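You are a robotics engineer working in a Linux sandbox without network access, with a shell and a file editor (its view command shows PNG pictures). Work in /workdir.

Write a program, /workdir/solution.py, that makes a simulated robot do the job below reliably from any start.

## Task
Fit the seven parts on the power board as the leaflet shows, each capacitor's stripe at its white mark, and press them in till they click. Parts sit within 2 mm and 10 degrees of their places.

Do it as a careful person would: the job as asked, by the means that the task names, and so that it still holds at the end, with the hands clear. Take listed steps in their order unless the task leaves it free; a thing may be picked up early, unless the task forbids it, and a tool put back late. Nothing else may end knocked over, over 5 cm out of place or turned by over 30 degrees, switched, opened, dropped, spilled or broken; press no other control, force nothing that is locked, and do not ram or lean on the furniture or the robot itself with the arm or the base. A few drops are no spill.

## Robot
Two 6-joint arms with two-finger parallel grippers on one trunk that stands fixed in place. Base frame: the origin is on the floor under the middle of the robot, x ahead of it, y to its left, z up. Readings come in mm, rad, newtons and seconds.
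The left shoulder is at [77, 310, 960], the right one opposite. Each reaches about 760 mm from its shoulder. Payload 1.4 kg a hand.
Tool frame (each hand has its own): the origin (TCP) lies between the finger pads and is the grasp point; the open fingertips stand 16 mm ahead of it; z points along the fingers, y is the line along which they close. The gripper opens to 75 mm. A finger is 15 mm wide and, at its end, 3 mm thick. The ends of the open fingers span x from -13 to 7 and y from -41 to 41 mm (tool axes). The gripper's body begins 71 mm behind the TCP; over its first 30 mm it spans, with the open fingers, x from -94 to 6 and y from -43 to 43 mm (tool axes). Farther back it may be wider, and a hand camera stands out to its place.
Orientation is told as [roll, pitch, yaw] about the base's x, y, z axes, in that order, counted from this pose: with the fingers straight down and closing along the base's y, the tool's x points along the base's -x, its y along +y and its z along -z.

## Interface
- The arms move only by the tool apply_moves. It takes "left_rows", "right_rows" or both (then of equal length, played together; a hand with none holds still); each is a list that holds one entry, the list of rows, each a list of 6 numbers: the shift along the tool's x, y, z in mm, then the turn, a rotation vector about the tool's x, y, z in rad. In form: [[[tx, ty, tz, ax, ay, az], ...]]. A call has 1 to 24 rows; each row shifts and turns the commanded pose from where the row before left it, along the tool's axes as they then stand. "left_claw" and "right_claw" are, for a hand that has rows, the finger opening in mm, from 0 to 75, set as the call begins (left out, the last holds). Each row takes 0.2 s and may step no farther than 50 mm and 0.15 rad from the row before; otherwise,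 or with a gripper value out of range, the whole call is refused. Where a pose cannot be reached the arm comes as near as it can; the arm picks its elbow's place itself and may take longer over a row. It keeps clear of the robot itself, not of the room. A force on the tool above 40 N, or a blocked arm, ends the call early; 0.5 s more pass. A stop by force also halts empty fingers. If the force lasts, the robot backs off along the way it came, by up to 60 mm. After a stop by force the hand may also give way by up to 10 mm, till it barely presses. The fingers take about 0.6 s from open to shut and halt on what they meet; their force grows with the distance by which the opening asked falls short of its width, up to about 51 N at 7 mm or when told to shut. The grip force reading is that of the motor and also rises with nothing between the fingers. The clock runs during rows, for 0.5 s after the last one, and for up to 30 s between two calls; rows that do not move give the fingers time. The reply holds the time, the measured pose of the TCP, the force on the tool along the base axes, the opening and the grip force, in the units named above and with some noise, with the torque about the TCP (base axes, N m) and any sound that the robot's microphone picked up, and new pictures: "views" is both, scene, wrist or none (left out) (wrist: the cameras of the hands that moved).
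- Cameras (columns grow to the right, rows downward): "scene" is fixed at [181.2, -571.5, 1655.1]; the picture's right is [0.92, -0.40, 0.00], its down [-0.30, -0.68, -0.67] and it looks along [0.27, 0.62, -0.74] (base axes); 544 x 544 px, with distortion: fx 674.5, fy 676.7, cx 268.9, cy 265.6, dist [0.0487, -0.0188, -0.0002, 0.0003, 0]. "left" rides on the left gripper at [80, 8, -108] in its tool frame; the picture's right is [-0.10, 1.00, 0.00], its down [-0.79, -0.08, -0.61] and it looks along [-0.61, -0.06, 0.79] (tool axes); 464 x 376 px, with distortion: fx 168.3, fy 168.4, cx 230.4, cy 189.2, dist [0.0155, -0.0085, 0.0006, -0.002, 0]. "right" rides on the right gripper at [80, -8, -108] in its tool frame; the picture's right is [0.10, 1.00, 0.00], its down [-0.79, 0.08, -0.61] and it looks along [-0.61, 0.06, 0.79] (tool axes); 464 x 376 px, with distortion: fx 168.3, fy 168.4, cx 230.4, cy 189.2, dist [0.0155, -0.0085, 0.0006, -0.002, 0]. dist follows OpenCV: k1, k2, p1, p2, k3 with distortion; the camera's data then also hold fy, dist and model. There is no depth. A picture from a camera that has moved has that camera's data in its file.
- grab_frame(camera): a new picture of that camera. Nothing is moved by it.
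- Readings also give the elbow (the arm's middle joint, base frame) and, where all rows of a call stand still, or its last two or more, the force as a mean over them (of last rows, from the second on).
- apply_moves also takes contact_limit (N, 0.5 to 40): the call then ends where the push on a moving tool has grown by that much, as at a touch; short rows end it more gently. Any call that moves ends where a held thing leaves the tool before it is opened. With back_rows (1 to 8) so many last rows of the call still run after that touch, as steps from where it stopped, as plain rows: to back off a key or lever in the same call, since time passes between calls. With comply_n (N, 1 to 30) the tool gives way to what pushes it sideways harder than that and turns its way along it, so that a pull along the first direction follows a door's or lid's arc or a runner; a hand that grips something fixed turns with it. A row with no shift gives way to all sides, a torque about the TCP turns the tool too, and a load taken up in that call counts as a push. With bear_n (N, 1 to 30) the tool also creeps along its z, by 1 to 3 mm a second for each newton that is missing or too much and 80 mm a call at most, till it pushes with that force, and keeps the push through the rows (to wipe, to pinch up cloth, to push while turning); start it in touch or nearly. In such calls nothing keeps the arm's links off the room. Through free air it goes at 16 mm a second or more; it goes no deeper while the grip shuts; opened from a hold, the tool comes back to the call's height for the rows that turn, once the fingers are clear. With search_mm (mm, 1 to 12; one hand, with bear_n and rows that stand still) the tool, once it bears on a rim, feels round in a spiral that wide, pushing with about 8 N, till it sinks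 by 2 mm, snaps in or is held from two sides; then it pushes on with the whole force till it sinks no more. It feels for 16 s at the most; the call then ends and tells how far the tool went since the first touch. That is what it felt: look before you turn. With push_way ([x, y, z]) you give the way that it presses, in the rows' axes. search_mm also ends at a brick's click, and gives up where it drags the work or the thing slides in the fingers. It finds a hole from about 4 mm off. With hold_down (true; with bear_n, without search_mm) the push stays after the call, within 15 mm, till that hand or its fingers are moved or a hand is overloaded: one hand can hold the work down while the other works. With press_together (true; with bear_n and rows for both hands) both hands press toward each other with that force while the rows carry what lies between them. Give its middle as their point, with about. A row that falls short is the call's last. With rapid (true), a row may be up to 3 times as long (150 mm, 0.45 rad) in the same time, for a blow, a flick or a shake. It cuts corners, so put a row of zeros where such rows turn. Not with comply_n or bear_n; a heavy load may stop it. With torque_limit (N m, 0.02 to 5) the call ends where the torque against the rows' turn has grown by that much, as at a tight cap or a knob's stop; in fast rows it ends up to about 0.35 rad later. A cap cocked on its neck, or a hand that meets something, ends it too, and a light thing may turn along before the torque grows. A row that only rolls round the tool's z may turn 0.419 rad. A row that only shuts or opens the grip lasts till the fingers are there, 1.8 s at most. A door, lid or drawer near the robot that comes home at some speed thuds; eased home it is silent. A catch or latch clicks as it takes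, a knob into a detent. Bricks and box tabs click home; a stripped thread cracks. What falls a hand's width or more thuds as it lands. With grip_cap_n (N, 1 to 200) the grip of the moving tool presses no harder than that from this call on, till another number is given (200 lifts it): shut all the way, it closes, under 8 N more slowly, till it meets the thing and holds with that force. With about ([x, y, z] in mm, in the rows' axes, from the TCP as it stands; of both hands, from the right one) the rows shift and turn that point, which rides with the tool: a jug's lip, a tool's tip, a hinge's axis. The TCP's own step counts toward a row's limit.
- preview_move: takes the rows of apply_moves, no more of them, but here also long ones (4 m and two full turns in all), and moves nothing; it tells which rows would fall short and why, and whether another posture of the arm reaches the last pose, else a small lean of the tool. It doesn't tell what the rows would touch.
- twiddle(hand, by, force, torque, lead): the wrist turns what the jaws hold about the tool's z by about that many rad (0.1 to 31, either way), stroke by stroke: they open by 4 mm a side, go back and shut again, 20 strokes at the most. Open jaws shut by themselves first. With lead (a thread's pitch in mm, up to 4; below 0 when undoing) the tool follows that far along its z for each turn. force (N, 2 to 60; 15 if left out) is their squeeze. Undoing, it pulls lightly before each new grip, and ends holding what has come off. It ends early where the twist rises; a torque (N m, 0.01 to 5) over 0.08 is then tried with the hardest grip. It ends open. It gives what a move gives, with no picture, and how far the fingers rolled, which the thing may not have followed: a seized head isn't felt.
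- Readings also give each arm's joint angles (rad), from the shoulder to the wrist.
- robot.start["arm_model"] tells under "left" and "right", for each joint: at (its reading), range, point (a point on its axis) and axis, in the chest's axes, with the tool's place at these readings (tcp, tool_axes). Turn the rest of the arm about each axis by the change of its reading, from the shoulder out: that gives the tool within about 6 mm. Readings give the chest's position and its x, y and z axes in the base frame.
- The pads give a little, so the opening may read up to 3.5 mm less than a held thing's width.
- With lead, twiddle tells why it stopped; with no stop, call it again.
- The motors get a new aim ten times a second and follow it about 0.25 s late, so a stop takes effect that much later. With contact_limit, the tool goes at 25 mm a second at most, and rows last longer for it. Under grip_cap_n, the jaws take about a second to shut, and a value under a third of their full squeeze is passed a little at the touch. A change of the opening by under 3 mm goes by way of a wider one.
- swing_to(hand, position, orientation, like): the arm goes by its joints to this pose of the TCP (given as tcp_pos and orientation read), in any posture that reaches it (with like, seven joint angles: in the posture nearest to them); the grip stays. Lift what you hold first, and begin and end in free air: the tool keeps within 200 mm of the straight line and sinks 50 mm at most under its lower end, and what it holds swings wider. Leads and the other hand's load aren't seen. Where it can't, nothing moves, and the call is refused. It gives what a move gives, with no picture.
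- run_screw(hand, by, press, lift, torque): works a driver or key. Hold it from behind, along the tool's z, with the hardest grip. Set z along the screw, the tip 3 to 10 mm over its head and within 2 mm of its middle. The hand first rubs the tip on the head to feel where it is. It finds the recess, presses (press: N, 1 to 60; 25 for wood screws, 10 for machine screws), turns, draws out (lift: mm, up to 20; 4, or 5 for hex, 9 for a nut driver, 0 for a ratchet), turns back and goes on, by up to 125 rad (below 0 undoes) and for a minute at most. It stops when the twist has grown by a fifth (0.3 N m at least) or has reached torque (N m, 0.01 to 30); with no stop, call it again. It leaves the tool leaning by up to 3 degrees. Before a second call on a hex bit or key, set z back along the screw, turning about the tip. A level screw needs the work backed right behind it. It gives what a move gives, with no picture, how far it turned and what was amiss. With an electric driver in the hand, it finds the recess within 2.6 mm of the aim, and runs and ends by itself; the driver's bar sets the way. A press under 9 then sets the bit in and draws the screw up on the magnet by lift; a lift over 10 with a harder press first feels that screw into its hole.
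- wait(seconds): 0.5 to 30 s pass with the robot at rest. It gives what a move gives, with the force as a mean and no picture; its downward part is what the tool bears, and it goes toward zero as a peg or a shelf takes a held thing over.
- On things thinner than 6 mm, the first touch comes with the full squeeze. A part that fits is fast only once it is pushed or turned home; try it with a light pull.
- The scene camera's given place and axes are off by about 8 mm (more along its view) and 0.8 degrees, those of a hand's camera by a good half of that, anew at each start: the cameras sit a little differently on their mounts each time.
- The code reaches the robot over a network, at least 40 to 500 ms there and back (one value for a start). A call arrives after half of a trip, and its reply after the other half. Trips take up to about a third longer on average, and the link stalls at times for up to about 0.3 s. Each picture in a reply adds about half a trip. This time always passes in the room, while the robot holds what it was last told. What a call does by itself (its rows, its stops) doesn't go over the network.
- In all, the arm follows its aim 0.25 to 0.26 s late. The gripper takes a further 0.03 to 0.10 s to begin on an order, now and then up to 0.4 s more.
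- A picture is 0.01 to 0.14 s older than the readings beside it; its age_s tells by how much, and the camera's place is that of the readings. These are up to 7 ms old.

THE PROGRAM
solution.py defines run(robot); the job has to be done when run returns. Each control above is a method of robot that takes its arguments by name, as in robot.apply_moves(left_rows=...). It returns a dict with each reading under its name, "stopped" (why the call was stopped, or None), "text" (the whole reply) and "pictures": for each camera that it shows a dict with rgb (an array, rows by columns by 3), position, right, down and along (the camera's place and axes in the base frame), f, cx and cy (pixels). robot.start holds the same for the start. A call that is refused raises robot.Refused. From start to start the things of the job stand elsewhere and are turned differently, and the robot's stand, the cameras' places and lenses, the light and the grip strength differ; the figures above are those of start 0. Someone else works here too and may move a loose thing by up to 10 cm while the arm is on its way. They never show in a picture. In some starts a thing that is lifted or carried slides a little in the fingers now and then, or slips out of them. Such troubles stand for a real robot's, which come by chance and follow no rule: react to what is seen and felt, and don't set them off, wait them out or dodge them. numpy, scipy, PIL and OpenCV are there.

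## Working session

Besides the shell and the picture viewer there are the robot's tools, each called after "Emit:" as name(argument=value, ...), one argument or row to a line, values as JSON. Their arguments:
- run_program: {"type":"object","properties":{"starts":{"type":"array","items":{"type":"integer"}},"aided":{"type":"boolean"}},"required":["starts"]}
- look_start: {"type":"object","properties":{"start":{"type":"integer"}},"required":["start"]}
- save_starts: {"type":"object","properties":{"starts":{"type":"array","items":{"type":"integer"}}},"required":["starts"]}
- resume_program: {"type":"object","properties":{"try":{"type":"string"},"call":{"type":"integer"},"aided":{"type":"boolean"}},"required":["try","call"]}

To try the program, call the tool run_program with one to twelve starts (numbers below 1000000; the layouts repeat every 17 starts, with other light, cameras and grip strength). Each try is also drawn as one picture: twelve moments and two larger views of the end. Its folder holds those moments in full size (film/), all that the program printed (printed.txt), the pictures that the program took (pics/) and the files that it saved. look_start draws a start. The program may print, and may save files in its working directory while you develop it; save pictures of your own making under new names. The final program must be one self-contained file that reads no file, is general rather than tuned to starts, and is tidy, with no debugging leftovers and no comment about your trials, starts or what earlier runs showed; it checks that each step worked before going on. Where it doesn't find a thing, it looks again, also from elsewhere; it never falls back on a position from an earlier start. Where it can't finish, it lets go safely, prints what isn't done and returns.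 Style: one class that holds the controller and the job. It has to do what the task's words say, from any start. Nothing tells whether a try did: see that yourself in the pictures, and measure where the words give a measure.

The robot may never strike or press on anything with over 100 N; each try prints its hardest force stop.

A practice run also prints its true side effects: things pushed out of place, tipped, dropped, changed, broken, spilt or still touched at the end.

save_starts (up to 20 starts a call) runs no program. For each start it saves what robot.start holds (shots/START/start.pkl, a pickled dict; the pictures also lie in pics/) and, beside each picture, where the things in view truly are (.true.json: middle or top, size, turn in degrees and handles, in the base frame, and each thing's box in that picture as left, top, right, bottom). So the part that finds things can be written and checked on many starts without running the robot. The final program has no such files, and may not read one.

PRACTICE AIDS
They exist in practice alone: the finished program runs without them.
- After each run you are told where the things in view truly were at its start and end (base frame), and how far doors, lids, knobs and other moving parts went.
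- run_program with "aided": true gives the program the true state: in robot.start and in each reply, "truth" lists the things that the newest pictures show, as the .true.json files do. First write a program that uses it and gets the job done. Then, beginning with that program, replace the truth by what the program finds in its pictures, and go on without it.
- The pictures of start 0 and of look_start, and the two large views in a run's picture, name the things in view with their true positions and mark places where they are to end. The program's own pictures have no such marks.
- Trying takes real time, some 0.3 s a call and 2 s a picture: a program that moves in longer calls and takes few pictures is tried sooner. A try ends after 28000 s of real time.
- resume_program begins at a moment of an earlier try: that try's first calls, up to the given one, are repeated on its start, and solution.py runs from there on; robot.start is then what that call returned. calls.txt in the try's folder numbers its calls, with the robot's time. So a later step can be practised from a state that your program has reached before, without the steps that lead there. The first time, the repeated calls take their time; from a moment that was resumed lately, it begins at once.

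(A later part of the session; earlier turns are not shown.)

```bash
cd /workdir && cat src/20_hand.py src/30_parts.py src/35_grasp.py
```

```text
# ---------------------------------------------------------------- the hand's shape, in its tool frame

TIP_Z, FLAT_X, PALM_Z = 15.5, 6.5, -62.0
FINGER_Z = np.array([PALM_Z, -52, -40, -30, -19, -9, 0, 6, 11, TIP_Z])
FINGER_BACK = np.array([-97, -82, -61, -49, -38, -28.5, -20, -14.5, -10, -5.5])
FINGER_THICK = np.array([23.5, 23.5, 19, 15, 10.5, 7, 4.7, 3.7, 3.2, 2.8])


def outside(*beyond):
    """The distance from a shape, given how far a point lies beyond its bounds in ways square to each other."""
    farthest = functools.reduce(np.maximum, beyond)
    return np.where(farthest > 0, np.sqrt(sum(np.maximum(part, 0) ** 2 for part in beyond)), farthest)


def box_distance(points, half):
    return outside(*(abs(points[..., k]) - half[k] for k in range(len(half))))


def box_points(half, spacing):
    """Points on the faces of a box about the origin."""
    grid = np.array(list(itertools.product(*(np.linspace(-h, h, math.ceil(2 * h / spacing) + 1) for h in half))))
    return grid[box_distance(grid, np.array(half)) > -1e-6]


def hand_boxes(hand, opening):
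    """Middles and half sizes of the palm, the motor, the camera's stalk and the camera."""
    side = SIDE[hand]
    return (np.array([(-45, 0, -82), (-44, 0, -150), (28, 4 * side, -118), (81, 8 * side, -114)], float),
            np.array([(52, max(46, opening / 2 + 24), 20), (29, 29, 50), (45, 9, 7), (15, 12, 15)], float))


def off_pad(x, z):
    """How far a point lies outside the outline of the fingers, seen along the line that they close on."""
    along = np.maximum(np.maximum(z - TIP_Z, PALM_Z - z), (np.interp(z, FINGER_Z, FINGER_BACK) - x) * 0.72)
    return outside(along, x - FLAT_X)


def finger_distance(points, opening):
    x, y, z = points[..., 0], abs(points[..., 1]) - opening / 2, points[..., 2]
    return outside(off_pad(x, z), np.maximum(-y, (y - np.interp(z, FINGER_Z, FINGER_THICK)) * 0.95))


def body_distance(points, hand, opening):
    return np.min([box_distance(points - middle, half) for middle, half in zip(*hand_boxes(hand, opening))], 0)


def hand_distance(points, hand, opening):
    return np.minimum(finger_distance(points, opening), body_distance(points, hand, opening))


def finger_points(opening):
    x = FLAT_X + (FINGER_BACK - FLAT_X) * np.array([0, 0.33, 0.67, 1])[:, None, None]
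    y = (opening / 2 + FINGER_THICK * np.array([0, 1, 0, 1])[:, None]) * np.array([1, 1, -1, -1])[:, None]
    return np.stack(np.broadcast_arrays(x, y, FINGER_Z), -1).reshape(-1, 3)


@functools.lru_cache(None)
def body_points(hand, opening):
    return np.vstack([middle + box_points(half, 36) for middle, half in zip(*hand_boxes(hand, opening))])


@functools.lru_cache(None)
def hand_points(hand, opening):
    return np.vstack([finger_points(opening), body_points(hand, opening)])


def arm_balls(hand, q):
    """Middles and radii of balls that cover the arm from its shoulder to its wrist."""
    _, shoulder, elbow, knuckle, wrist, _ = chain(hand, q)[0]
    middles = np.vstack([np.linspace(shoulder, elbow, 5), np.linspace(elbow, knuckle, 6)[1:],
                         (knuckle + wrist) / 2, wrist])
    return middles, np.array([55, 50, 50, 50, 62, 58, 52, 48, 46, 48, 48, 44.0])


# ---------------------------------------------------------------- the parts

# Each material's usual colour, and how much its brightness and its hue vary from face to face.
MATERIALS = dict(black=((0.16, 0.16, 0.18), 0.10, 0.02), blue=((0.16, 0.25, 0.55), 0.12, 0.08),
                 white=((0.75, 0.75, 0.75), 0.18, 0.03), metal=((0.46, 0.46, 0.49), 0.24, 0.06),
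                 yellow=((0.68, 0.56, 0.10), 0.16, 0.12), red=((0.6, 0.15, 0.1), 0.12, 0.08),
                 copper=((0.42, 0.22, 0.08), 0.13, 0.07), green=((0.18, 0.36, 0.17), 0.12, 0.07),
                 pink=((0.68, 0.48, 0.55), 0.2, 0.08))
OPPONENT = np.array([[1 / 3, 1 / 3, 1 / 3], [0.5, 0, -0.5], [-0.25, 0.5, -0.25]], np.float32)
PIN_LENGTH = 5.0
FACES, STRIPE = 16, 14


def slab(material, x, y, z):
    low, high = np.array([x, y, z], float).T
    return Record(material=material, axis=None, middle=(low + high) / 2, half=(high - low) / 2)


def rod(material, axis, middle, radius, length, stripe=0.0):
    half = np.full(3, float(radius))
    half[axis] = length / 2
    return Record(material=material, axis=axis, middle=np.array(middle, float), half=half, stripe=stripe)


def pinch(axis, faces, *patches):
    """Two faces across an axis, and the ranges along the other two axes where fingers find a hold on them."""
    spots = np.array([spot for patch in patches
                      for spot in itertools.product(*(np.arange(low + 0.5, high) for low, high in patch))])
    return Record(way=np.eye(3)[axis], width=faces[1] - faces[0], spots=np.insert(spots, axis, np.mean(faces), 1))


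def resting_ways(points, middle):
    """The directions in a part that can point up while it lies on a level face."""
    faces = ConvexHull(points - middle).equations
    feet = -faces[:, :3] * faces[:, 3:]
    steady = (feet @ faces[:, :3].T + faces[:, 3]).max(1) < 0.15
    ways = [UP]
    for face in sorted(faces[steady], key=lambda face: -face[3]):
        if all(angle_between(-face[:3], way) > 25 * DEG for way in ways):
            ways.append(-face[:3])
    return np.array(ways)


def flips(centre, *turns):
    """Turns of a part about a point in it, each given as degrees about its x, y and z."""
    return [pose(None, centre) @ pose(rot_x(x * DEG) @ rot_y(y * DEG) @ rot_z(z * DEG)) @ inv(pose(None, centre))
            for x, y, z in turns]


def make_kind(name, solids, pins, bodies, pinches, twins, half_turn=False):
    """A part in its own frame: the origin is the middle of its seat and the axes are the board's.

    solids are what is seen of it, bodies the simpler shapes that bound it, pinches where it can be gripped,
    twins the turns after which it looks much the same."""
    solids = solids + [rod("metal", 2, (x, y, -2.2), 0.55, 4.4) for x, y in pins]
    tips = np.array([(x, y, -PIN_LENGTH) for x, y in pins])
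    points = [tips]
    for body in bodies:
        surface = box_points(body.half, 5.5)
        if body.axis is not None:
            across = [k for k in range(3) if k != body.axis]
            surface[:, across] /= np.maximum(norm(surface[:, across], axis=1) / body.half[across[0]], 1)[:, None]
        points.append(surface + body.middle)
    points = np.vstack(points)
    low, high = points[len(tips):].min(0), points[len(tips):].max(0)
    middle = (low + high) / 2
    materials = ["white" if face >= STRIPE else solid.material for solid in solids for face in range(FACES)]
    shades = [MATERIALS[material] for material in materials]
    return Record(name=name, solids=solids, tips=tips, bodies=bodies, points=points, half_turn=half_turn,
                  pinches=pinches, twins=twins,
                  middle=middle, half=(high - low) / 2, height=high[2], radius=norm(points - middle, axis=1).max(),
                  round=len(bodies) == 1 and bodies[0].axis is not None, rests=resting_ways(points, middle),
                  materials=np.array([list(MATERIALS).index(material) for material in materials]),
                  colours=np.array([colour for colour, _, _ in shades]) @ OPPONENT.T,
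                  spreads=np.array([(light, hue, hue * 0.6) for _, light, hue in shades]))


def capacitor(name, material, radius, height, pitch):
    can = rod(material, 2, (0, 0, height / 2), radius, height, stripe=31.5 * DEG)
    return make_kind(name, [can, rod("metal", 2, (0, 0, height - 0.4), 0.7 * radius, 1.0)],
                     [(0, -pitch / 2), (0, pitch / 2)], [can], [pinch(0, (-radius, radius), ((-2, 2), (0, height)))],
                     flips(can.middle, (0, 180, 0), *((0, 0, spin) for spin in range(60, 360, 60))))


def barrel_jack():
    body, nose = slab("black", (-11, 7), (-6.4, 6.4), (0, 11)), rod("metal", 0, (9, 0, 5.9), 4.5, 4)
    solids = [body, nose, rod("black", 0, (10.6, 0, 5.9), 2.75, 1.0), slab("metal", (-8.5, -6.2), (-6.6, 6.6), (3.1, 11.2)),
              slab("metal", (-0.5, 3.5), (-1, 1), (10, 11.1))]
    return make_kind("barrel jack", solids, [(-7.4, 0), (2.6, 0), (-2.4, -4.5)], [body, nose],
                     [pinch(0, (-11, 11), ((-3, 3), (2, 10))), pinch(1, (-6.5, 6.5), ((-11, 7), (0, 11)))],
                     flips((0, 0, 5.7), (90, 0, 0), (180, 0, 0), (270, 0, 0), (0, 0, 180)))


def ring_choke():
    base = slab("black", (-11, 11), (-7, 7), (0, 3))
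    solids = [base]
    for angle in np.arange(14) * 360 / 14:
        wound = abs(math.sin(angle * DEG)) > 0.3
        x, z = 7.1 * math.sin(angle * DEG), 13.6 + 7.1 * math.cos(angle * DEG)
        solids.append(rod("copper" if wound else "green", 1, (x, 0, z), 3.1, 8 if wound else 5.8))
    return make_kind("ring choke", solids, [(-7.5, 0), (7.5, 0)], [base, rod("copper", 1, (0, 0, 13.6), 10.4, 10)],
                     [pinch(0, (-10.7, 10.7), ((-5, 5), (11.3, 15.3)), ((-7, 7), (0, 3))),
                      pinch(1, (-5, 5), ((-7, 7), (6, 21)))], flips((0, 0, 12), (0, 180, 0)), half_turn=True)


def transformer():
    base, core = slab("black", (-13, 13), (-13, 13), (0, 3.9)), slab("black", (-14.9, 14.9), (-5.9, 5.9), (3.9, 25.1))
    winding = slab("yellow", (-9.6, 9.6), (-11.2, 11.2), (5.5, 21.2))
    solids = [base, core, winding, slab("yellow", (-15.1, 15.1), (-4.3, 4.3), (5.8, 25.3)),
              rod("red", 2, (0, -8.2, 21.3), 2.3, 0.8)]
    return make_kind("transformer", solids, [(-4, 10), (4, 10), (-9, -10), (9, -10)], [base, core, winding],
                     [pinch(0, (-15, 15), ((-6, 6), (4, 25))), pinch(1, (-11.5, 11.5), ((-9, 9), (6, 21)))],
                     flips((0, 0, 12), (0, 0, 180)))


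def heat_sink():
    chip = slab("black", (-5.1, 5.1), (-7.3, -2.6), (0, 13.5))
    solids = [slab("metal", (-12, 12), (-2.6, 0.5), (0, 27.3)), chip, slab("metal", (-5.1, 5.1), (-3.6, -2.6), (13.5, 20.4)),
              rod("black", 1, (0, -4.7, 17.1), 2.55, 2)]
    solids += [slab("metal", (x - 0.7, x + 0.7), (0.5, 7.4), (0, 27.3)) for x in np.linspace(-11.3, 11.3, 6)]
    return make_kind("heat sink", solids, [(-9, -1.2), (9, -1.2), (0, -5.7)],
                     [slab("metal", (-12, 12), (-2.6, 7.4), (0, 27.3)), chip],
                     [pinch(0, (-12, 12), ((-2.7, 7.3), (0, 27))), pinch(1, (-7.5, 7.5), ((-5, 5), (0, 13)))],
                     flips((0, 2.4, 13.5), (180, 0, 0), (0, 180, 0), (0, 0, 180)))


JACK, CHOKE, TRANSFORMER, HEAT_SINK = barrel_jack(), ring_choke(), transformer(), heat_sink()
SMALL_CAP = capacitor("small capacitor", "blue", 6.5, 21.2, 5)
LARGE_CAP = capacitor("large capacitor", "black", 11, 31.5, 10)
# The leaflet's steps: what goes where on the board.
LEAFLET = [(JACK, (52.4, -28)), (CHOKE, (-43, -26)), (SMALL_CAP, (44, 29)), (SMALL_CAP, (44, 2)),
           (TRANSFORMER, (0, 20)), (HEAT_SINK, (3, -26.3)), (LARGE_CAP, (-44, 20))]


def part_distance(kind, points):
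    """Distance of points, given in the part's frame, from its body."""
    nearest = np.inf
    for body in kind.bodies:
        local, half = points - body.middle, body.half
        if body.axis is not None:
            across = [k for k in range(3) if k != body.axis]
            local = np.stack([norm(local[..., across], axis=-1), local[..., body.axis]], -1)
            half = half[[across[0], body.axis]]
        nearest = np.minimum(nearest, box_distance(local, half))
    return nearest


def fixture(frame, half):
    return Record(pose=frame, back=inv(frame), half=np.array(half, float))


# ---------------------------------------------------------------- grasps

GRASP = np.dtype([("tool", float, (4, 4)), ("width", float), ("area", float), ("centre", float, 3)])
APPROACH_ROOM, RELEASE_ROOM = 14.0, 8.0
BODY_MARGIN = 7.0
STAND_OFF, HOVER = 34.0, 45.0


def grasps_of(kind):
    """The ways to grip a part: the tool's pose in its frame, the opening, the area held and that area's centre."""
    found = []
    for hold, side, angle in itertools.product(kind.pinches, (1, -1), range(0, 360, 15)):
        across, along = side * hold.way, turn(hold.way * angle * DEG) @ UP
        axes, middle = np.c_[np.cross(across, along), across, along], hold.spots.mean(0)
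        spots, points = (hold.spots - middle) @ axes, (kind.points - middle) @ axes
        wider = points[abs(points[:, 1]) > hold.width / 2 + 0.7]
        x, z = (grid.reshape(-1, 1) for grid in np.meshgrid(np.arange(-15, 18.1, 3) - 0.5, np.arange(-27, 3.1, 2)))
        held = np.clip((-off_pad(spots[:, 0] - x, spots[:, 2] - z) - 0.3) / 2.5, 0, 1)
        free = (off_pad(wider[:, 0] - x, wider[:, 2] - z) > 1.5).all(1)
        for k in np.flatnonzero(free & (held.sum(1) > 0.17 * min(len(spots), 200)) & (held.sum(1) > 14)):
            found.append((pose(axes, middle + axes @ (x[k, 0], 0, z[k, 0])), hold.width, held[k].sum(),
                          held[k] @ hold.spots / held[k].sum()))
    return np.array(found, GRASP)


def spun(grasps, angles):
    """The grasps, turned about the part's own axis by each of the angles."""
    result = np.tile(grasps, (len(angles), 1))
    for row, angle in zip(result, angles):
        row["tool"], row["centre"] = pose(rot_z(angle)) @ row["tool"], row["centre"] @ rot_z(angle).T
    return result.ravel()


def hands_gap(hand, tools, openings, other, other_opening):
    """Distance of a hand, in a stack of poses that are given in the other's tool frame, from that other hand."""
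    gaps = np.full(len(tools), np.inf)
    for opening in np.unique(openings):
        some = openings == opening
        for frames, one, two in ((tools[some], (hand, opening), (other, other_opening)),
                                 (inv(tools[some]), (other, other_opening), (hand, opening))):
            fingers, body = carry(frames, finger_points(one[1])), carry(frames, body_points(*one))
            gaps[some] = np.min([gaps[some], finger_distance(fingers, two[1]).min(1),
                                 body_distance(np.hstack([fingers, body]), *two).min(1) - 2 * BODY_MARGIN], 0)
    return gaps
```

```bash
cd /workdir && cat src/40_fit.py src/45_map.py
```

```text
# ---------------------------------------------------------------- drawing a part and fitting it to pictures

NOISE = np.array([0.06, 0.035, 0.025], np.float32)
PICTURE_BLUR = 0.85
EVIDENCE = 0.15
SCAN_STEP = 1.4


def ray_ways(rays, camera):
    r = camera[..., None, None, :3, :3].astype(np.float32)
    return [rays[..., 0] * r[..., k, 0] + rays[..., 1] * r[..., k, 1] + r[..., k, 2] for k in range(3)]


def cast(solids, rays, camera):
    """Depth and face number where each ray meets the solids; camera, or a stack of them, is given in their frame."""
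    way = ray_ways(rays, camera)
    per = [1 / np.where(abs(w) < 1e-6, np.float32(1e-6), w) for w in way]
    span = [abs(p) for p in per]
    depth, label = np.full(way[0].shape, np.inf, np.float32), np.full(way[0].shape, -1, np.int16)
    for number, solid in enumerate(solids):
        offset = np.moveaxis(np.float32(solid.middle - camera[..., None, None, :3, 3]), -1, 0)
        half = solid.half.tolist()
        axes = range(3) if solid.axis is None else [solid.axis]
        enter = [offset[k] * per[k] - half[k] * span[k] for k in axes]
        leave = [near + 2 * half[k] * span[k] for near, k in zip(enter, axes)]
        if solid.axis is not None:
            i, j = (k for k in range(3) if k != solid.axis)
            square = way[i] * way[i] + way[j] * way[j] + 1e-9
            aside = way[i] * offset[j] - way[j] * offset[i]
            inside = half[i] ** 2 * square - aside * aside
            middle, chord = (way[i] * offset[i] + way[j] * offset[j]) / square, np.sqrt(abs(inside)) / square
            chord = np.copysign(chord, inside)
            enter.append(middle - chord)
            leave.append(middle + chord)
        near = functools.reduce(np.maximum, enter)
        hit = (near < functools.reduce(np.minimum, leave)) & (near < depth) & (near > 0)
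        face = (near == enter[1])[hit].astype(np.int16)
        if solid.axis is None:
            face[(near == enter[2])[hit]] = 2
        elif half[i] > 4:
            face += face * (3 * np.clip(aside[hit] / np.sqrt(square[hit]) / half[i] + 1, 0, 1.99)).astype(np.int16)
            if solid.stripe:
                x, y, z = ((near * way[k] - offset[k])[hit] for k in range(3))
                striped = (y * math.tan(solid.stripe) < -abs(x)) & (z > 0.01 - half[2])
                face[striped] = STRIPE + (face[striped] > 0)
        depth[hit], label[hit] = near[hit], face + number * FACES
    return depth, label


def finger_depth(rays, camera, opening, grow):
    """Depth at which rays meet the fingers, grown by a margin; camera is given in the tool's frame."""
    way, depth = np.stack(ray_ways(rays, camera)), np.full(rays.shape[:2], np.inf, np.float32)
    for side, (thick, slope, front) in itertools.product((1, -1), ((4.9, 0.16, TIP_Z), (2.5, 0.42, -5))):
        planes = np.array([(1, 0, 0, FLAT_X), (0, 0, 1, front), (0, 0, -1, 100), (-0.72, 0, 0.69, 14.6),
                           (0, -side, 0, -opening / 2), (0, side, slope, opening / 2 + thick)])
        planes[:, 3] += grow * np.array([1, 1, 1, 1, 0.3, 1])
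        rate = np.tensordot(planes[:, :3].astype(np.float32), way, 1)
        reach = np.float32(planes[:, 3] - planes[:, :3] @ camera[:3, 3])[:, None, None] / (rate + 1e-9)
        near, far = np.where(rate < 0, reach, 0).max(0), np.where(rate < 0, np.inf, reach).min(0)
        depth = np.where(near < far, np.minimum(depth, near), depth)
    return depth


def spread_over(image, known, sigma=1.5):
    """Fills in an image from its known pixels."""
    total = weight = 0
    known = known.astype(np.float32)
    for scale, share in ((1, 1), (2.5, 1e-2), (8, 1e-4)):
        total = total + share * blur(image * known[..., None], sigma * scale)
        weight = weight + share * blur(known, sigma * scale)
    return (total + 1e-9 * image) / (weight[..., None] + 1e-9)


def ray_grid(half, f, factor=1):
    steps = ((np.arange((2 * half + 1) * factor) + 0.5) / factor - 0.5 - half) / f
    return np.dstack(np.meshgrid(steps, steps)).astype(np.float32)


def make_shot(view, camera, centre, radius, step):
    """What a camera at the same place would show that looks straight at a ball, with pixels of at least step mm."""
    local = (centre - camera[:3, 3]) @ camera[:3, :3]
    turned = pose(turn_between(UP, local))
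    grain = norm(local) / view.lens.f * max(local[2] / norm(local), 0.4) ** 1.5
    step = max(step, 0.9 * grain)
    half, f = math.ceil(radius / step) + 2, norm(local) / step
    rays = ray_grid(half, f)
    pixels = project(view.lens, inv(turned), np.dstack([rays, np.ones(rays.shape[:2])])).reshape(rays.shape)
    smooth = 0.5 * math.sqrt(max((step / grain) ** 2 - 1, 0.1))
    rgb = cv2.remap(blur(balanced(view), smooth), pixels.astype(np.float32), None, cv2.INTER_CUBIC)
    return Record(view=view, camera=camera @ turned, turned=turned, f=f, half=half, step=step, rays=rays,
                  fine=ray_grid(half, f, 2), rgb=rgb, image=rgb @ OPPONENT.T, ground=None, weight=min(step / grain, 1.5),
                  blur=math.hypot(PICTURE_BLUR, smooth) * grain / step, slip=0.7,
                  cover=np.full(rays.shape[:2], np.inf, np.float32), usable=in_picture(view.lens, pixels, 1))


def ground_of(shot, known):
    """What a shot would show without the things in it, given the pixels that show bare ground."""
    filled = np.where(known[..., None], shot.image, spread_over(shot.image, known))
    return cv2.medianBlur(filled.astype(np.float32), 5)


def misfit(difference, spread=NOISE):
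    return np.log1p(((difference / spread) ** 2).sum(-1) / 6)


def scan(kind, turns, shots, centre, offsets):
    """Rates a part in each of the turns with its middle at centre plus each of the offsets. More is better."""
    frames = np.array([pose(rotation, centre - rotation @ kind.middle) for rotation in turns])
    used, total = np.unique(kind.materials), 0
    for shot in shots:
        gains = []
        for colour, light, hue in (list(MATERIALS.values())[number] for number in used):
            spread = np.hypot(NOISE, (light, hue, 0.6 * hue))
            gains.append(misfit(shot.image - shot.ground) - misfit(shot.image - OPPONENT @ colour, spread) - 0.15)
        gains = np.clip(gains, -1, 1).astype(np.float32) * (shot.usable & (shot.cover == np.inf))
        size = min(math.ceil(kind.radius / shot.step), shot.half)
        label = cast(kind.solids, ray_grid(size, shot.f), inv(frames) @ shot.camera)[1]
        drawn = np.where(label < 0, -1, kind.materials[label])[:, None] == used[:, None, None]
        local = (centre + offsets - shot.camera[:3, 3]) @ shot.camera[:3, :3]
        moves = np.rint(local[..., :2] / local[..., 2:] * shot.f).astype(int)
        reach = abs(moves).max()
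        rim = reach + size - shot.half
        gains = np.pad(gains, ((0, 0), (rim, rim), (rim, rim))) if rim >= 0 else gains[:, -rim:rim, -rim:rim]
        windows = np.lib.stride_tricks.sliding_window_view(gains, drawn.shape[1:]).reshape((2 * reach + 1) ** 2, -1)
        scores = drawn.reshape(len(frames), -1).astype(np.float32) @ windows.T
        cells = (moves[..., 1] + reach) * (2 * reach + 1) + moves[..., 0] + reach
        total = total + shot.step ** 2 * np.take_along_axis(scores, np.broadcast_to(cells, (len(frames), cells.shape[-1])), 1)
    return total / len(shots)


def compare(kind, frame, shot, soften=0.0, slopes=True):
    """Draws a part into a shot with the colours that fit best. Gives the cost and its normal equations."""
    depth, label = cast(kind.solids, shot.fine, inv(frame) @ shot.camera)
    size = len(shot.rays)
    result = Record(cost=0.0, normal=np.zeros((6, 6)), pull=np.zeros(6), area=0, miss=1.0)
    present = np.bincount(label.ravel() + 1, minlength=1) > 0
    present[0] = True
    faces = np.flatnonzero(present[1:])
    if not len(faces):
        return result
    pixel = (np.arange(2 * size)[:, None] // 2 * size + np.arange(2 * size) // 2) * (len(faces) + 1)
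    shares = np.bincount((pixel + np.cumsum(present)[label + 1] - 1).ravel(), minlength=size * size * (len(faces) + 1))
    shares = blur(shares.reshape(size, size, -1).astype(np.float32) / 4, math.hypot(shot.blur, soften))
    behind, shares = shares[..., :1], shares[..., 1:]
    depth = np.minimum(np.minimum(depth[::2, ::2], depth[1::2, 1::2]), np.minimum(depth[::2, 1::2], depth[1::2, ::2]))
    hidden = (shot.cover < depth) | (shot.cover < np.inf) & (behind[..., 0] > 0.1)
    usable = blur((shot.usable & ~hidden).astype(np.float32), 0.5 + soften) > 0.85
    ground = shot.ground
    if ground is None:
        known = (behind[..., 0] > 0.98) & usable
        ground = np.where(known[..., None], shot.image, spread_over(shot.image, known))
    image, ground = (blur(a, soften) if soften else a for a in (shot.image, ground))
    near = usable & (behind[..., 0] < 0.99)
    if near.sum() < 10:
        return result
    share, wanted = shares[near], (image - behind * ground)[near]
    usual, stiff = kind.colours[faces], (6 + share.sum(0)[:, None] / 4) * (NOISE / kind.spreads[faces]) ** 2
    weight = np.ones(len(share), np.float32)
    for _ in range(2):
        gram, target = share.T @ (share * weight[:, None]), (share * weight[:, None]).T @ wanted
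        systems = gram + stiff.T[:, :, None] * np.eye(len(faces))
        colours = np.linalg.solve(systems, (target + stiff * usual).T[..., None])[..., 0].T.astype(np.float32)
        miss = (wanted - share @ colours) / NOISE
        weight = 1 / (1 + (miss ** 2).sum(1) / 6)
    odd_colours = (stiff * ((colours - usual) / NOISE) ** 2).sum()
    result.cost = shot.weight * (6 * (-np.log(weight) - misfit((image - ground)[near])).sum() + odd_colours)
    result.area, result.miss = near.sum(), float(-np.log(weight).mean())
    result.drawn = (shares @ colours + behind * ground, usable)  #DBG
    if slopes:
        gy, gx = ((a - b * ground)[near] * (shot.f / NOISE)
                  for a, b in zip(np.gradient(shares @ colours, axis=(0, 1)), np.gradient(1 - behind, axis=(0, 1))))
        solid = depth < np.inf
        z = (blur(np.where(solid, depth, 0), 1.0 + soften) / (blur(solid.astype(np.float32), 1.0 + soften) + 1e-12))[near]
        z = np.maximum(z, 20)[:, None]
        x, y = shot.rays[near].T[..., None]
        push = np.stack([gx / z, gy / z, -(gx * x + gy * y) / z], -1) @ shot.camera[:3, :3].T
        lever = carry(shot.camera, np.c_[x * z, y * z, z]) - carry(frame, kind.middle)
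        slope = -np.concatenate([push, np.cross(lever[:, None], push)], -1)
        for k in range(3):
            weighted = slope[:, k] * weight[:, None]
            shared = share.T @ weighted
            result.normal += shot.weight * (slope[:, k].T @ weighted - shared.T @ np.linalg.solve(systems[k], shared))
            result.pull += shot.weight * weighted.T @ miss[:, k]
    return result


def nudged(kind, frame, step):
    """A part's pose after a small shift and a turn about its middle, both along the world's axes."""
    middle = carry(frame, kind.middle)
    return pose(None, middle + step[:3]) @ pose(turn(step[3:])) @ pose(None, -middle) @ frame


def apart(kind, frame, other):
    """The step that takes a part from the pose other to the pose frame."""
    return np.r_[carry(frame, kind.middle) - carry(other, kind.middle), turn_of(frame[:3, :3] @ other[:3, :3].T)]


def trusting(*spreads):
    return np.diag(1 / np.square(spreads))


def refine(kind, frame, shots, prior, softens):
    """Fits a part's pose to shots, each of which may be off by its slip.

    prior tells, for a pose, the step by which it is off from what is expected and the information on that."""
    slips = np.zeros((len(shots), 3))
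    stiff = np.repeat([1 / shot.slip ** 2 for shot in shots], 3)
    for soften in softens:
        off, trust = prior(frame)
        normal, pull = np.diag(np.r_[[0.03] * 3, [6.0] * 3, stiff]), np.r_[-trust @ off, -stiff * slips.ravel()]
        normal[:6, :6] += trust
        for number, shot in enumerate(shots):
            fit = compare(kind, pose(None, slips[number]) @ frame, shot, soften)
            spread = np.c_[np.eye(6), np.kron(np.eye(len(shots))[number], np.eye(6, 3))]
            normal += EVIDENCE / (1 + soften ** 2) * spread.T @ fit.normal @ spread
            pull += EVIDENCE / (1 + soften ** 2) * spread.T @ fit.pull
        step = np.linalg.solve(normal, pull)
        step *= 1.25 / max(1, norm(step[:3]) / 3, norm(step[3:6]) / 0.25)
        frame, slips = nudged(kind, frame, step[:6]), slips + step[6:].reshape(-1, 3)
    fits = [compare(kind, pose(None, slip) @ frame, shot, slopes=False) for slip, shot in zip(slips, shots)]
    (off, trust), area = prior(frame), sum(fit.area for fit in fits)
    return Record(kind=kind, pose=frame, slips=slips, spread=inv(normal)[:6, :6], area=area,
                  cost=EVIDENCE * sum(fit.cost for fit in fits) + off @ trust @ off + stiff @ slips.ravel() ** 2,
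                  miss=sum(fit.miss * fit.area for fit in fits) / area if area else 9.0)


def resting(kind, frame):
    """The turn about a level axis by which a part is off from lying flat, and the heights it could lie at."""
    up = frame[2, :3]
    way = kind.rests[(kind.rests @ up).argmax()]
    if kind.round and abs(way[2]) < 0.5:
        way = unit(up * (1, 1, 0))
    above = ((kind.middle - kind.points) @ way).max()
    heights = [TABLE_Z + above, BLOCK_Z + above] + [BLOCK_Z + kind.middle[2]] * bool(way[2] > 0.99)
    return turn_of(turn_between(UP, frame[:3, :3] @ way)), np.array(heights)


def lying_prior(kind, tilt, drop):
    """Expects a part to lie flat on the table or on a block, but gives way where it plainly doesn't."""
    def prior(frame):
        lean, heights = resting(kind, frame)
        gaps = carry(frame, kind.middle)[2] - heights
        off = np.r_[0, 0, gaps[abs(gaps).argmin()], lean]
        lean_spread, drop_spread = math.hypot(tilt, norm(lean) / 4), math.hypot(drop, off[2] / 3)
        return off, trusting(1e3, 1e3, drop_spread, lean_spread, lean_spread, 1e3)
    return prior


def centred(kind, grip, grasp):
    """A part's pose in the hand, once the fingers have brought it to their middle and squared it up."""
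    way = grip[1, :3] * (1, 1, 0) if kind.round else grasp["tool"][:3, 1]
    centre = carry(grip, grasp["centre"])
    return pose(turn_between(grip[:3, :3] @ way, (0, 1, 0)), centre * (1, 0, 1)) @ pose(None, -centre) @ grip


def holding_prior(kind, grip, slide, tilt, spin):
    """Expects a part near a pose in the hand; the fingers leave it free to slide and tilt between them."""
    spread = np.diag(np.square([slide, 0.6, slide, 0.012, tilt, 0.012]))
    spread[3:, 3:] += kind.round * spin ** 2 * np.outer(grip[:3, 2], grip[:3, 2])
    trust = inv(spread)
    return lambda frame: (apart(kind, frame, grip), trust)


def distinct(fits, count):
    """The best of the fits that differ from each other."""
    kept = []
    for fit in sorted(fits, key=lambda fit: fit.cost):
        if len(kept) < count and not any(alike(fit, other) for other in kept):
            kept.append(fit)
    return kept


def alike(fit, other, angle=27 * DEG):
    if fit.kind is not other.kind:
        return False
    steps = [apart(fit.kind, fit.pose @ pose(rot_z(spin)), other.pose) for spin in (0, math.pi)[:1 + fit.kind.half_turn]]
    return any(norm(step[:3]) < 7 and norm(step[3:]) < angle for step in steps)


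def lying_guesses(kind, shots, centre, reach, count):
    """The likeliest ways in which a part of this kind lies near centre."""
    ways = list(kind.rests)
    if kind.round:
        ways = [UP, -UP] + [rot_z(spin * DEG) @ (1, 0, 0) for spin in range(0, 360, 60)]
    turns = np.array([rot_z(yaw * DEG) @ turn_between(way, UP) for way in ways for yaw in range(0, 360, 20)])
    steps = np.arange(-reach, reach + 0.1, SCAN_STEP)
    level = np.array([(x, y, 0) for x in steps for y in steps if math.hypot(x, y) <= reach])
    heights = np.repeat([resting(kind, pose(rotation))[1][[0, 1, -1]] for rotation in turns[::18]], 18, 0)
    heights[:, 2] = np.where(heights[:, 2] == heights[:, 1], heights[:, :2].mean(1), heights[:, 2])
    offsets = (level + (heights - centre[2])[..., None, None] * UP).reshape(len(turns), -1, 3)
    scores = scan(kind, turns, shots, centre, offsets)
    return distinct([Record(kind=kind, cost=-row.max(), pose=pose(rotation, centre + moves[row.argmax()] - rotation @ kind.middle))
                     for rotation, moves, row in zip(turns, offsets, scores) if row.max() > max(0.6 * scores.max(), 5)], count)


# ---------------------------------------------------------------- maps of the table

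HOLDER, BLOCKS, UNSEEN = ("holder", "tabs"), ("first block", "second block"), "unseen parts"
BACKDROPS = HOLDER + ("leaflet",)
MAP_STEP = 2.0
MAP_X, MAP_Y = np.arange(170, 860, MAP_STEP), np.arange(-520, 520, MAP_STEP)


def ramp(values, low, high):
    return np.clip((values - low) / (high - low), 0, 1)


def white_of(rgb, usual):
    """The pixel values that white would have, judged by the pink of the blocks; usual if they aren't in view."""
    small = cv2.resize(rgb, None, fx=0.5, fy=0.5, interpolation=cv2.INTER_AREA)
    r, g, b = np.log(small + 4.0).transpose(2, 0, 1)
    pink = ((r + b) / 2 - g > 0.12) & (abs(r - b - 0.15) < 0.5) & (g > 4.1)
    pixels = small[cv2.erode(pink.astype(np.uint8), np.ones((3, 3))) > 0].astype(float)
    if len(pixels) < 40:
        return usual
    return np.median(pixels[pixels[:, 1] >= np.median(pixels[:, 1])], 0) / MATERIALS["pink"][0]


def hues(rgb):
    """Brightness, green over red and blue over green of each pixel of a balanced picture."""
    r, g, b = np.log(np.maximum(rgb, 0) + 0.02).transpose(2, 0, 1)
    return rgb.mean(2), g - r, b - g


def teal_share(rgb):
    light, green, blue = hues(rgb)
    return (ramp(green, 0.1, 0.2) * ramp(blue, -0.2, -0.1) * ramp(blue - 0.15 * green, 0.34, 0.24)
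            * ramp(light, 0.05, 0.1))


def pink_share(rgb):
    light, green, blue = hues(rgb)
    return ramp(green, -0.12, -0.2) * ramp(blue, -0.08, 0.0) * ramp(blue, 0.45, 0.35) * ramp(light, 0.12, 0.2)


def bare_share(rgb, at_block_side):
    """Tells bare table and blocks from parts, which mirror them in duller and darker colours."""
    light, green, blue = hues(rgb)
    table = ramp(green - np.interp(light, (0.2, 0.42), (0.48, 0.07)), -0.06, 0.06) * ramp(abs(blue - 0.14), 0.14, 0.08)
    top = ramp(abs(green + 0.34), 0.1, 0.06) * ramp(abs(blue - 0.13), 0.09, 0.06) * ramp(light, 0.2, 0.27)
    side = ramp(green, -0.09, -0.15) * ramp(abs(blue - 0.16), 0.13, 0.09) * ramp(light, 0.07, 0.11)
    return np.maximum(table, np.where(at_block_side, side, top))


def board_share(rgb):
    _, green, blue = hues(rgb)
    return ramp(green, 0.05, 0.15) * ramp(blue, -0.1, -0.2)


def paper_share(rgb):
    light, green, blue = hues(rgb)
    return ramp(light, 0.36, 0.48) * ramp(abs(green), 0.2, 0.12) * ramp(abs(blue), 0.25, 0.15)


def mean_seen(maps):
    return (np.nansum(maps, 0) / np.maximum(np.isfinite(maps).sum(0), 1)).astype(np.float32)


def best_box(evidence, length, width, yaws, rims=(10, 10, 10)):
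    """The rectangle of a map that holds the most evidence against that on its rims (front, back, ends).

    Gives its contrast and its pose, whose y runs along its length."""
    def mean_over(image, along, across, offset=0.0):
        size = round(along / MAP_STEP / 2) * 2 + 1, round(across / MAP_STEP / 2) * 2 + 1
        total = cv2.boxFilter(image, -1, size[::-1], normalize=False, borderType=cv2.BORDER_CONSTANT)
        return np.roll(total, -round(offset / MAP_STEP), 1), size[0] * size[1]

    front, back, ends = rims
    middle, best = np.array([len(MAP_X) - 1, len(MAP_Y) - 1]) / 2, (-1.0, None)
    for yaw in yaws:
        spin = rot_z(yaw)[:2, :2]
        warp = np.c_[spin, middle - spin @ (middle + (100, 0))]
        turned = cv2.warpAffine(evidence, warp, (len(MAP_X) + 200, len(MAP_Y)), flags=cv2.INTER_LINEAR | cv2.WARP_INVERSE_MAP)
        inner, cells = mean_over(turned, length, width)
        outer, more = mean_over(turned, length + 2 * ends, width + front + back, (back - front) / 2)
        score = inner / cells - (outer - inner) / (more - cells)
        row, column = np.unravel_index(score.argmax(), score.shape)
        if score.max() > best[0]:
            x, y = warp @ (column, row, 1) * MAP_STEP + (MAP_X[0], MAP_Y[0])
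            best = (score.max(), pose(rot_z(yaw), (x, y, TABLE_Z)))
    return best


def map_points(height=TABLE_Z):
    x, y = np.meshgrid(MAP_X, MAP_Y)
    return np.dstack([x, y, np.full(x.shape, height)])
```

```bash
cd /workdir && cat src/50_rig.py src/60_plan.py
```

```text
class Mishap(Exception):
    """A step that didn't work."""


class BoardFitter:
    """The arms' controller and the job."""

    def __init__(self, robot):
        self.robot = robot
        self.reply = robot.start
        self.lens = {name: make_lens(picture) for name, picture in robot.start["pictures"].items()}
        self.command = {hand: self.read_pose(hand) for hand in SIDE}
        self.mount = {hand: inv(self.command[hand]) @ camera_pose(robot.start["pictures"][hand]) for hand in SIDE}
        self.joints = {hand: self.read_joints(hand) for hand in SIDE}
        self.slack = {hand: np.zeros(6) for hand in SIDE}
        self.unknowns = {hand: USUAL.copy() for hand in SIDE}
        self.claw = {hand: 75.0 for hand in SIDE}
        self.board = None
        self.sightings = []
        self.heard = ""
        self.prepare_job()

    # ------------------------------------------------------------ readings

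    def read_pose(self, hand):
        rotation = Rotation.from_euler("xyz", self.reply[hand + "_orientation"]).as_matrix()
        return pose(rotation @ DOWN, self.reply[hand + "_tcp_pos"])

    def read_joints(self, hand):
        q, side = np.delete(self.reply[hand + "_joint angles"], 2), SIDE[hand]
        q = np.array([-side * q[0], q[1], q[2], q[3], side * (q[4] - math.pi / 2), side * q[5]])
        finer = inverse(hand, self.read_pose(hand), -0.05)
        return finer if finer is not None and abs(finer - q).max() < 0.01 else q

    def force(self, hand):
        return np.array(self.reply[hand + "_ft_force"])

    def opening(self, hand):
        return self.reply[hand + "_grip_width"]

    def tool(self, hand):
        """Where the tool truly is."""
        return true_pose(hand, self.unknowns[hand], self.joints[hand], self.slack[hand])

    def joints_for(self, hand, target, margin=0.02):
        """The motor angles that truly bring the tool to target; None if it is out of reach."""
        q = inverse(hand, inv(base_error(hand, self.unknowns[hand])) @ target, -0.1)
        if q is None:
            return None
        q = q - joint_error(hand, self.unknowns[hand], q, self.slack[hand])
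        return q if leeway(q) >= margin else None

    def rough_joints(self, hand, targets):
        return solve(hand, inv(base_error(hand, self.unknowns[hand])) @ targets) - self.unknowns[hand][:6]

    def absorb(self, reply, ways=()):
        """Takes in a reply, and follows the play in the joints along the ways that they were told to go."""
        self.reply = reply
        self.heard += " ".join(row for row in reply["text"].lower().split("\n") if "heard" in row)
        for hand in SIDE:
            motor, passed = self.joints[hand], []
            for q in dict(ways).get(hand, [])[:-1]:
                motor = np.clip(motor, q - DEAD_BAND, q + DEAD_BAND)
                passed.append(motor)
            for q in passed + [self.read_joints(hand)]:
                self.slack[hand] = np.clip(self.slack[hand] + (q - self.joints[hand]) / PLAY, -1, 1)
                self.joints[hand] = q

    # ------------------------------------------------------------ motion

    def drive(self, ways, rest=1, claws=(), views=None, **options):
        """Sends the hands through lists of commanded joint angles. Tells whether they went all the way."""
        self.claw.update(claws)
        length = max(len(way) for way in ways.values()) + rest
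        frames = {}
        for hand, way in ways.items():
            frames[hand] = [self.command[hand]]
            for q in way:
                frames[hand] += line(frames[hand][-1], forward(hand, q), 49.0, 0.149)
            length = max(length, len(frames[hand]) - 1 + rest)
        for way in frames.values():
            way += [way[-1]] * (length + 1 - len(way))
        for first in range(0, length, 24):
            order, told = dict(options), {}
            for hand, way in frames.items():
                part = way[first:first + 25]
                order[hand + "_rows"] = [[twist_of(inv(a) @ b).tolist() for a, b in zip(part, part[1:])]]
                order[hand + "_claw"] = float(self.claw[hand])
                told[hand] = [q for q in (inverse(hand, frame) for frame in part[1:]) if q is not None]
            if views and first + 24 >= length:
                order["views"] = views
            reply = self.robot.apply_moves(**order)
            self.absorb(reply, () if reply["stopped"] else told)
            for hand, way in frames.items():
                part = way[first:first + 25]
                self.command[hand] = self.stopped_at(hand, part) if reply["stopped"] else part[-1]
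            if "out of reach" in reply["text"]:
                for hand in frames:
                    self.let_rest(hand)
                return False
            if reply["stopped"]:
                return False
        return True

    def let_rest(self, hand):
        """Makes the measured pose the commanded one, so that the arm stops pressing."""
        self.command[hand] = self.read_pose(hand)
        try:
            self.absorb(self.robot.swing_to(hand=hand, position=self.reply[hand + "_tcp_pos"],
                                            orientation=self.reply[hand + "_orientation"],
                                            like=self.reply[hand + "_joint angles"]))
        except self.robot.Refused as refusal:
            print(f"The {hand} arm can't be eased: {refusal}")

    def stopped_at(self, hand, frames):
        """The commanded pose after a stop: on the way of the rows, as far along as the tool got."""
        if "is now the measured one" in self.reply["text"]:
            return self.read_pose(hand)
        way = frames[:1] + [step for a, b in zip(frames, frames[1:]) for step in line(a, b, 0.5, 0.005)]
        reached = inv(self.read_pose(hand))
        return min(way, key=lambda frame: norm(twist_of(reached @ frame) * (1, 1, 1, 50, 50, 50)))

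    def against_friction(self, hand, way, lead=0.0):
        """Commands for a way of motor angles: each joint is led by as much as its friction holds it back."""
        commands, last = [], self.joints[hand]
        for q in way:
            commands.append(np.clip(q + DEAD_BAND * np.clip((q - last) / 0.002, -1, 1) + lead, LOWEST, HIGHEST))
            last = q
        return commands

    def joints_along(self, hand, frames):
        way = [self.joints_for(hand, frame, 0.0) for frame in frames]
        if any(q is None for q in way):
            raise Mishap(f"the {hand} hand can't reach its aim")
        return way

    def straight(self, hand, target, step=12.0, rest=1, **options):
        """Takes the tool straight to target. Tells whether it went all the way."""
        way = self.joints_along(hand, line(self.tool(hand), target, step, 0.1))
        return self.drive({hand: self.against_friction(hand, way)}, rest, **options)

    def approach(self, hand, target, back, tolerance, lead=0.0, tries=4, least=0.0, **options):
        """Brings the tool to target from the place that lies by back from it. Gives the lead that this takes.

        The joints stick and slip alike each time, so a miss is made up for by backing off and coming again."""
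        for _ in range(tries):
            start, end = self.joints_along(hand, [pose(None, back) @ target, target])
            run = np.copysign(np.maximum(abs(end - start), least), end - start)
            count = math.ceil(norm(back) / 7)
            way = joint_line(hand, self.joints[hand], end - run, 12.0, 0.1) + [end - run * k / count for k in range(count, -1, -1)]
            self.drive({hand: self.against_friction(hand, way, lead)}, 1, **options)
            miss = self.joints_along(hand, [target])[0] - self.joints[hand]
            self.log("  approach", hand, deg6(np.r_[self.tool(hand)[:3, 3] - target[:3, 3], turn_of(self.tool(hand) @ inv(target))]), np.rint(miss * 1e3), np.rint(run * 1e3), self.force(hand))  #DBG
            lead = lead + np.clip(miss, -0.012, 0.012)
            if norm(self.tool(hand)[:3, 3] - target[:3, 3]) < tolerance:
                break
        return lead

    def set_claw(self, hand, width, rest=3, **options):
        self.drive({hand: []}, rest, {hand: width}, **options)

    # ------------------------------------------------------------ pictures and calibration

    def view(self, hand, picture):
        rgb = picture["rgb"]
        self.white[hand] = white_of(rgb, self.white[hand])
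        return Record(hand=hand, rgb=rgb, lens=self.lens[hand], q=self.joints[hand], slack=self.slack[hand],
                      opening=self.opening(hand), on_board=None, white=self.white[hand],
                      other=inv(self.tool(hand)) @ self.tool(OTHER[hand]), other_opening=self.opening(OTHER[hand]))

    def look(self, hand):
        picture = self.reply.get("pictures", {}).pop(hand, None)
        if picture is None:
            picture = self.robot.grab_frame(camera=hand)["pictures"][hand]
        return self.view(hand, picture)

    def eye(self, hand):
        """The camera's true pose on the tool."""
        return self.mount[hand] @ twist(self.unknowns[hand][24:])

    def camera(self, view):
        """The camera's pose as the calibrated arm tells it."""
        return true_pose(view.hand, self.unknowns[view.hand], view.q, view.slack) @ self.eye(view.hand)

    def sight_board(self, view, search=0, hidden=None):
        """Matches the board's print in a view and keeps the result for calibration."""
        red = view.rgb[:, :, 0].astype(np.float32) / 255
        dark = cv2.morphologyEx((view.rgb[:, :, 1] < 75).astype(np.uint8), cv2.MORPH_OPEN, np.ones((5, 5)))
        dark = cv2.dilate(dark, np.ones((7, 7))) > 0
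        camera = inv(self.board) @ self.camera(view)
        if search:
            spans = np.arange(-(search // 15), search // 15 + 1)
            camera = search_print(view.lens, camera, red, search, spans * 3 * DEG, np.clip(spans[::2], -1, 1) * 10)
        found = align_print(view.lens, camera, red, dark if hidden is None else dark | hidden,
                            (4, 2, 1.2, 0.7) if search else (2.5, 1.2, 0.7))
        self.log("sight", view.hand, found and (found[2], twist_of(inv(self.camera(view)) @ self.board @ found[0])))  #DBG
        if found is None or found[2] < 0.6:
            return False
        view.on_board = found[0]
        self.sightings.append(Record(hand=view.hand, q=view.q, slack=view.slack, on_board=found[0], spread=found[1]))
        self.calibrate()
        return True

    def calibrate(self):
        """Fits both arms' unknowns and the board's place to all sightings of the board and the fingers."""
        for _ in range(2):
            normal, pull = np.diag(np.r_[1e-4, 1e-4, 1.0, 1 / SPREAD ** 2, 1 / SPREAD ** 2]), np.zeros(63)
            slot = {"left": np.s_[3:33], "right": np.s_[33:]}
            for hand in SIDE:
                pull[slot[hand]] = (USUAL - self.unknowns[hand]) / SPREAD ** 2
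            for seen in self.sightings:
                hand, camera = seen.hand, self.camera(seen)
                local = np.kron(np.eye(2), camera[:3, :3].T)

                def about(centre):
                    return local @ np.block([[np.eye(3), skew(centre - camera[:3, 3])], [np.zeros((3, 3)), np.eye(3)]])

                by_joint = local @ jacobian(hand, seen.q, camera[:3, 3])
                slopes = np.zeros((6, 63))
                slopes[:, :3] = -about(self.board[:3, 3])[:, (0, 1, 5)]
                slopes[:, slot[hand]] = np.c_[by_joint, by_joint * gravity_torque(hand, seen.q),
                                              by_joint * seen.slack, about(ROOT[hand]), np.eye(6)]
                noise = by_joint * (7e-4, 4e-4, 6e-4, 1e-3, 1e-3, 1e-3)
                weight = inv(seen.spread + noise @ noise.T + np.diag([0.02] * 3 + [1e-7] * 3))
                miss = twist_of(inv(camera) @ self.board @ seen.on_board)
                if len(self.sightings) > 8:
                    weight /= max(1.0, miss @ weight @ miss / 30)
                normal += slopes.T @ weight @ slopes
                pull += slopes.T @ weight @ miss
            step = np.linalg.solve(normal, pull)
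            self.board = pose(rot_z(step[2]) @ self.board[:3, :3], self.board[:3, 3] + (step[0], step[1], 0))
            for hand in SIDE:
                self.unknowns[hand] = self.unknowns[hand] + step[slot[hand]]

    # ------------------------------------------------------------ keeping clear

    def stance(self, hand, q=None, opening=None, load=None):
        """The room that an arm takes up, with the part that it holds (load: the part and its pose in the hand)."""
        q = self.joints[hand] if q is None else q
        opening = round(self.claw_width(hand) if opening is None else opening)
        tool = true_pose(hand, self.unknowns[hand], q, self.slack[hand])
        load = self.held[hand] if load is None else load
        balls, radii = arm_balls(hand, q)
        return Record(hand=hand, tool=tool, back=inv(tool), opening=opening, balls=balls, radii=radii,
                      points=carry(tool, hand_points(hand, opening)),
                      load=carry(tool @ load.grip, load.part.kind.points) if load else np.zeros((0, 3)))

    def claw_width(self, hand):
        return self.opening(hand) if self.held[hand] else self.claw[hand]

    def fixed_gap(self, points):
        """Distance of points from the table and the fixtures."""
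        return np.min([points[..., 2] - TABLE_Z] + [box_distance(points @ box.back[:3, :3].T + box.back[:3, 3], box.half)
                                                    for box in self.fixtures.values()], 0)

    def parts_near(self, place, skip=None):
        return [part for part in self.parts if part.pose is not None and part is not skip
                and norm(part.pose[:3, 3] - place) < 200]

    def hand_gaps(self, hand, tools, opening, skip=None, body_margin=0.0):
        """Distance of a hand, in each of a stack of poses, from all that lies and stands about."""
        body = carry(tools, body_points(hand, opening))
        gaps = [self.fixed_gap(carry(tools, finger_points(opening))), self.fixed_gap(body) - body_margin,
                body[..., 0] - TRUNK_X]
        for part in self.parts_near(tools[0, :3, 3], skip):
            local = carry(inv(tools) @ part.pose, part.kind.points)
            gaps += [finger_distance(local, opening), body_distance(local, hand, opening) - body_margin]
        return np.hstack(gaps).min(1)

    def room_gap(self, stance):
        """Distance of an arm and its load from all that lies and stands about."""
        gaps = [self.hand_gaps(stance.hand, stance.tool[None], stance.opening), self.fixed_gap(stance.balls) - stance.radii]
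        if len(stance.load):
            gaps += [self.fixed_gap(stance.load)] + [part_distance(part.kind, carry(inv(part.pose), stance.load))
                                                     for part in self.parts_near(stance.tool[:3, 3])]
        return np.hstack(gaps).min()

    @staticmethod
    def arms_gap(a, b, with_load=True):
        """Distance between the two arms."""
        gap = (norm(a.balls[:, None] - b.balls, axis=2) - a.radii[:, None] - b.radii).min()
        for one, two in ((a, b), (b, a)):
            points = np.vstack([one.points, one.load]) if with_load else one.points
            radii = np.r_[np.zeros(len(points)), one.radii]
            local = carry(two.back, np.vstack([points, one.balls]))
            near = norm(local - (-20, 0, -80), axis=1) < 260
            if near.any():
                gap = min(gap, (hand_distance(local[near], two.hand, two.opening) - radii[near]).min())
        return gap

    def gap(self, hand, q, other=None):
        stance = self.stance(hand, q)
        return min(self.room_gap(stance), self.arms_gap(stance, other or self.stance(OTHER[hand])))

    def route(self, hand, goal):
        """A way of motor angles to goal that keeps clear of everything; None if none is found."""
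        other, start = self.stance(OTHER[hand]), self.joints[hand]
        ends = [(forward(hand, q)[:3, 3], min(self.gap(hand, q, other), 25.0) - 3) for q in (start, goal)]

        def clear(a, b):
            for q in joint_line(hand, a, b, 20.0, 0.12):
                place = forward(hand, q)[:3, 3]
                if self.gap(hand, q, other) < min([22.0] + [gap + 0.15 * norm(place - end) for end, gap in ends]):
                    return False
            return True

        def eased(q, height, back):
            frame = forward(hand, q)
            return inverse(hand, shift(z=height) @ frame @ shift(z=-back))

        def ways():
            yield []
            for height, back in ((40, 20), (0, 70), (100, 30)):
                first, last = eased(start, height, back), eased(goal, height, back)
                for via in ([first], [last], [first, last], [first, self.rest_joints[hand], last]):
                    yield [q for q in via if q is not None]
            chance = np.random.default_rng(0)
            for _ in range(60):
                middle = start + (goal - start) * chance.uniform(0.2, 0.8) + chance.normal(0, 0.35, 6) - (0, 0.2, 0, 0, 0, 0)
                yield [np.clip(middle, LOWEST + 0.05, HIGHEST - 0.05)]

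        for via in ways():
            stops = [start] + via + [goal]
            if all(clear(a, b) for a, b in zip(stops, stops[1:])):
                return [q for a, b in zip(stops, stops[1:]) for q in joint_line(hand, a, b, 36.0, 0.12)]
        return None

    def travel(self, hand, goal, rest=2, **options):
        """Takes an arm to the motor angles goal by a clear way."""
        way = self.route(hand, goal)
        if way is None:
            raise Mishap(f"no clear way for the {hand} arm")
        if not self.drive({hand: self.against_friction(hand, way)}, rest, **options):
            raise Mishap(f"the {hand} arm was stopped on its way")

    def park(self, hand):
        if abs(self.joints[hand] - self.rest_joints[hand]).max() > 0.1:
            self.travel(hand, self.rest_joints[hand], 0)

    # ------------------------------------------------------------ choosing where to look from

    def sight_gap(self, start, end, stances, reach):
        """How near hands come to the line of sight, from the camera to within reach of its end."""
        length = norm(end - start)
        points = start + unit(end - start) * np.arange(30, max(length - reach, 31), 4)[:, None]
        return min(hand_distance(carry(s.back, points), s.hand, s.opening).min() for s in stances)

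    def joints_to_see(self, hand, aim, margin=0.06):
        """Motor angles that bring the camera to the place of aim, with the tool along its axes."""
        return self.joints_for(hand, aim @ pose(None, -self.eye(hand)[:3, 3]), margin)

    def viewpoint(self, hand, target, cost, distances, elevations, reach=10.0, margin=15.0):
        """Motor angles for a free view of target. cost rates the camera's place; None if there is no view."""
        other, options = self.stance(OTHER[hand]), []
        turns = np.array(list(itertools.product((22, 34, 12), (0, -25, 25), (0, -45, 45, -90, 90))))
        penalties = abs(turns - (22, 0, 0)) @ (1 / 100, 1 / 150, 1 / 400)
        ahead = inv(aimed_camera(np.zeros(3), 0, 0, 0, 37.6, 0, 0))
        turns = np.array([ahead @ aimed_camera(np.zeros(3), 0, 0, 0, *angles) for angles in turns])
        for way in itertools.product(distances, elevations, range(-150, 151, 15)):
            aim = aimed_camera(target, *way, 37.6, 0, 0)
            rating = cost(aim[:3, 3])
            if rating is not None and self.sight_gap(aim[:3, 3], target, [other], reach) > 2:
                tools = aim @ turns @ pose(None, -self.eye(hand)[:3, 3])
                q = self.rough_joints(hand, tools)
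                totals = rating + penalties + 0.08 * abs(q - self.joints[hand]).max(1)
                usable = (leeway(q) > 0.07) & (tools[:, 2, 3] > TABLE_Z + TIP_Z + margin)
                options += zip(totals[usable], tools[usable])
        options.sort(key=lambda option: option[0])
        opening, shut_off = round(self.claw_width(hand)), []
        for first in range(0, len(options), 100):
            tools = np.array([tool for _, tool in options[first:first + 100]])
            fingers = carry(other.back @ tools, finger_points(opening)[::3])
            tools = tools[hand_distance(fingers, other.hand, other.opening).min(1) > margin]
            for tool in tools[self.hand_gaps(hand, tools, opening) > margin] if len(tools) else ():
                q = self.joints_for(hand, tool)
                stance = None if q is None else self.stance(hand, q)
                if (stance and self.arms_gap(stance, other) > margin and self.room_gap(stance) > margin
                        and self.sight_gap((tool @ self.eye(hand))[:3, 3], target, [stance], 0) > 6
                        and len(shut_off) < 4 and all(abs(q - old).max() > 0.3 for old in shut_off)):
                    if self.route(hand, q):
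                        return q
                    shut_off.append(q)
        return None
```

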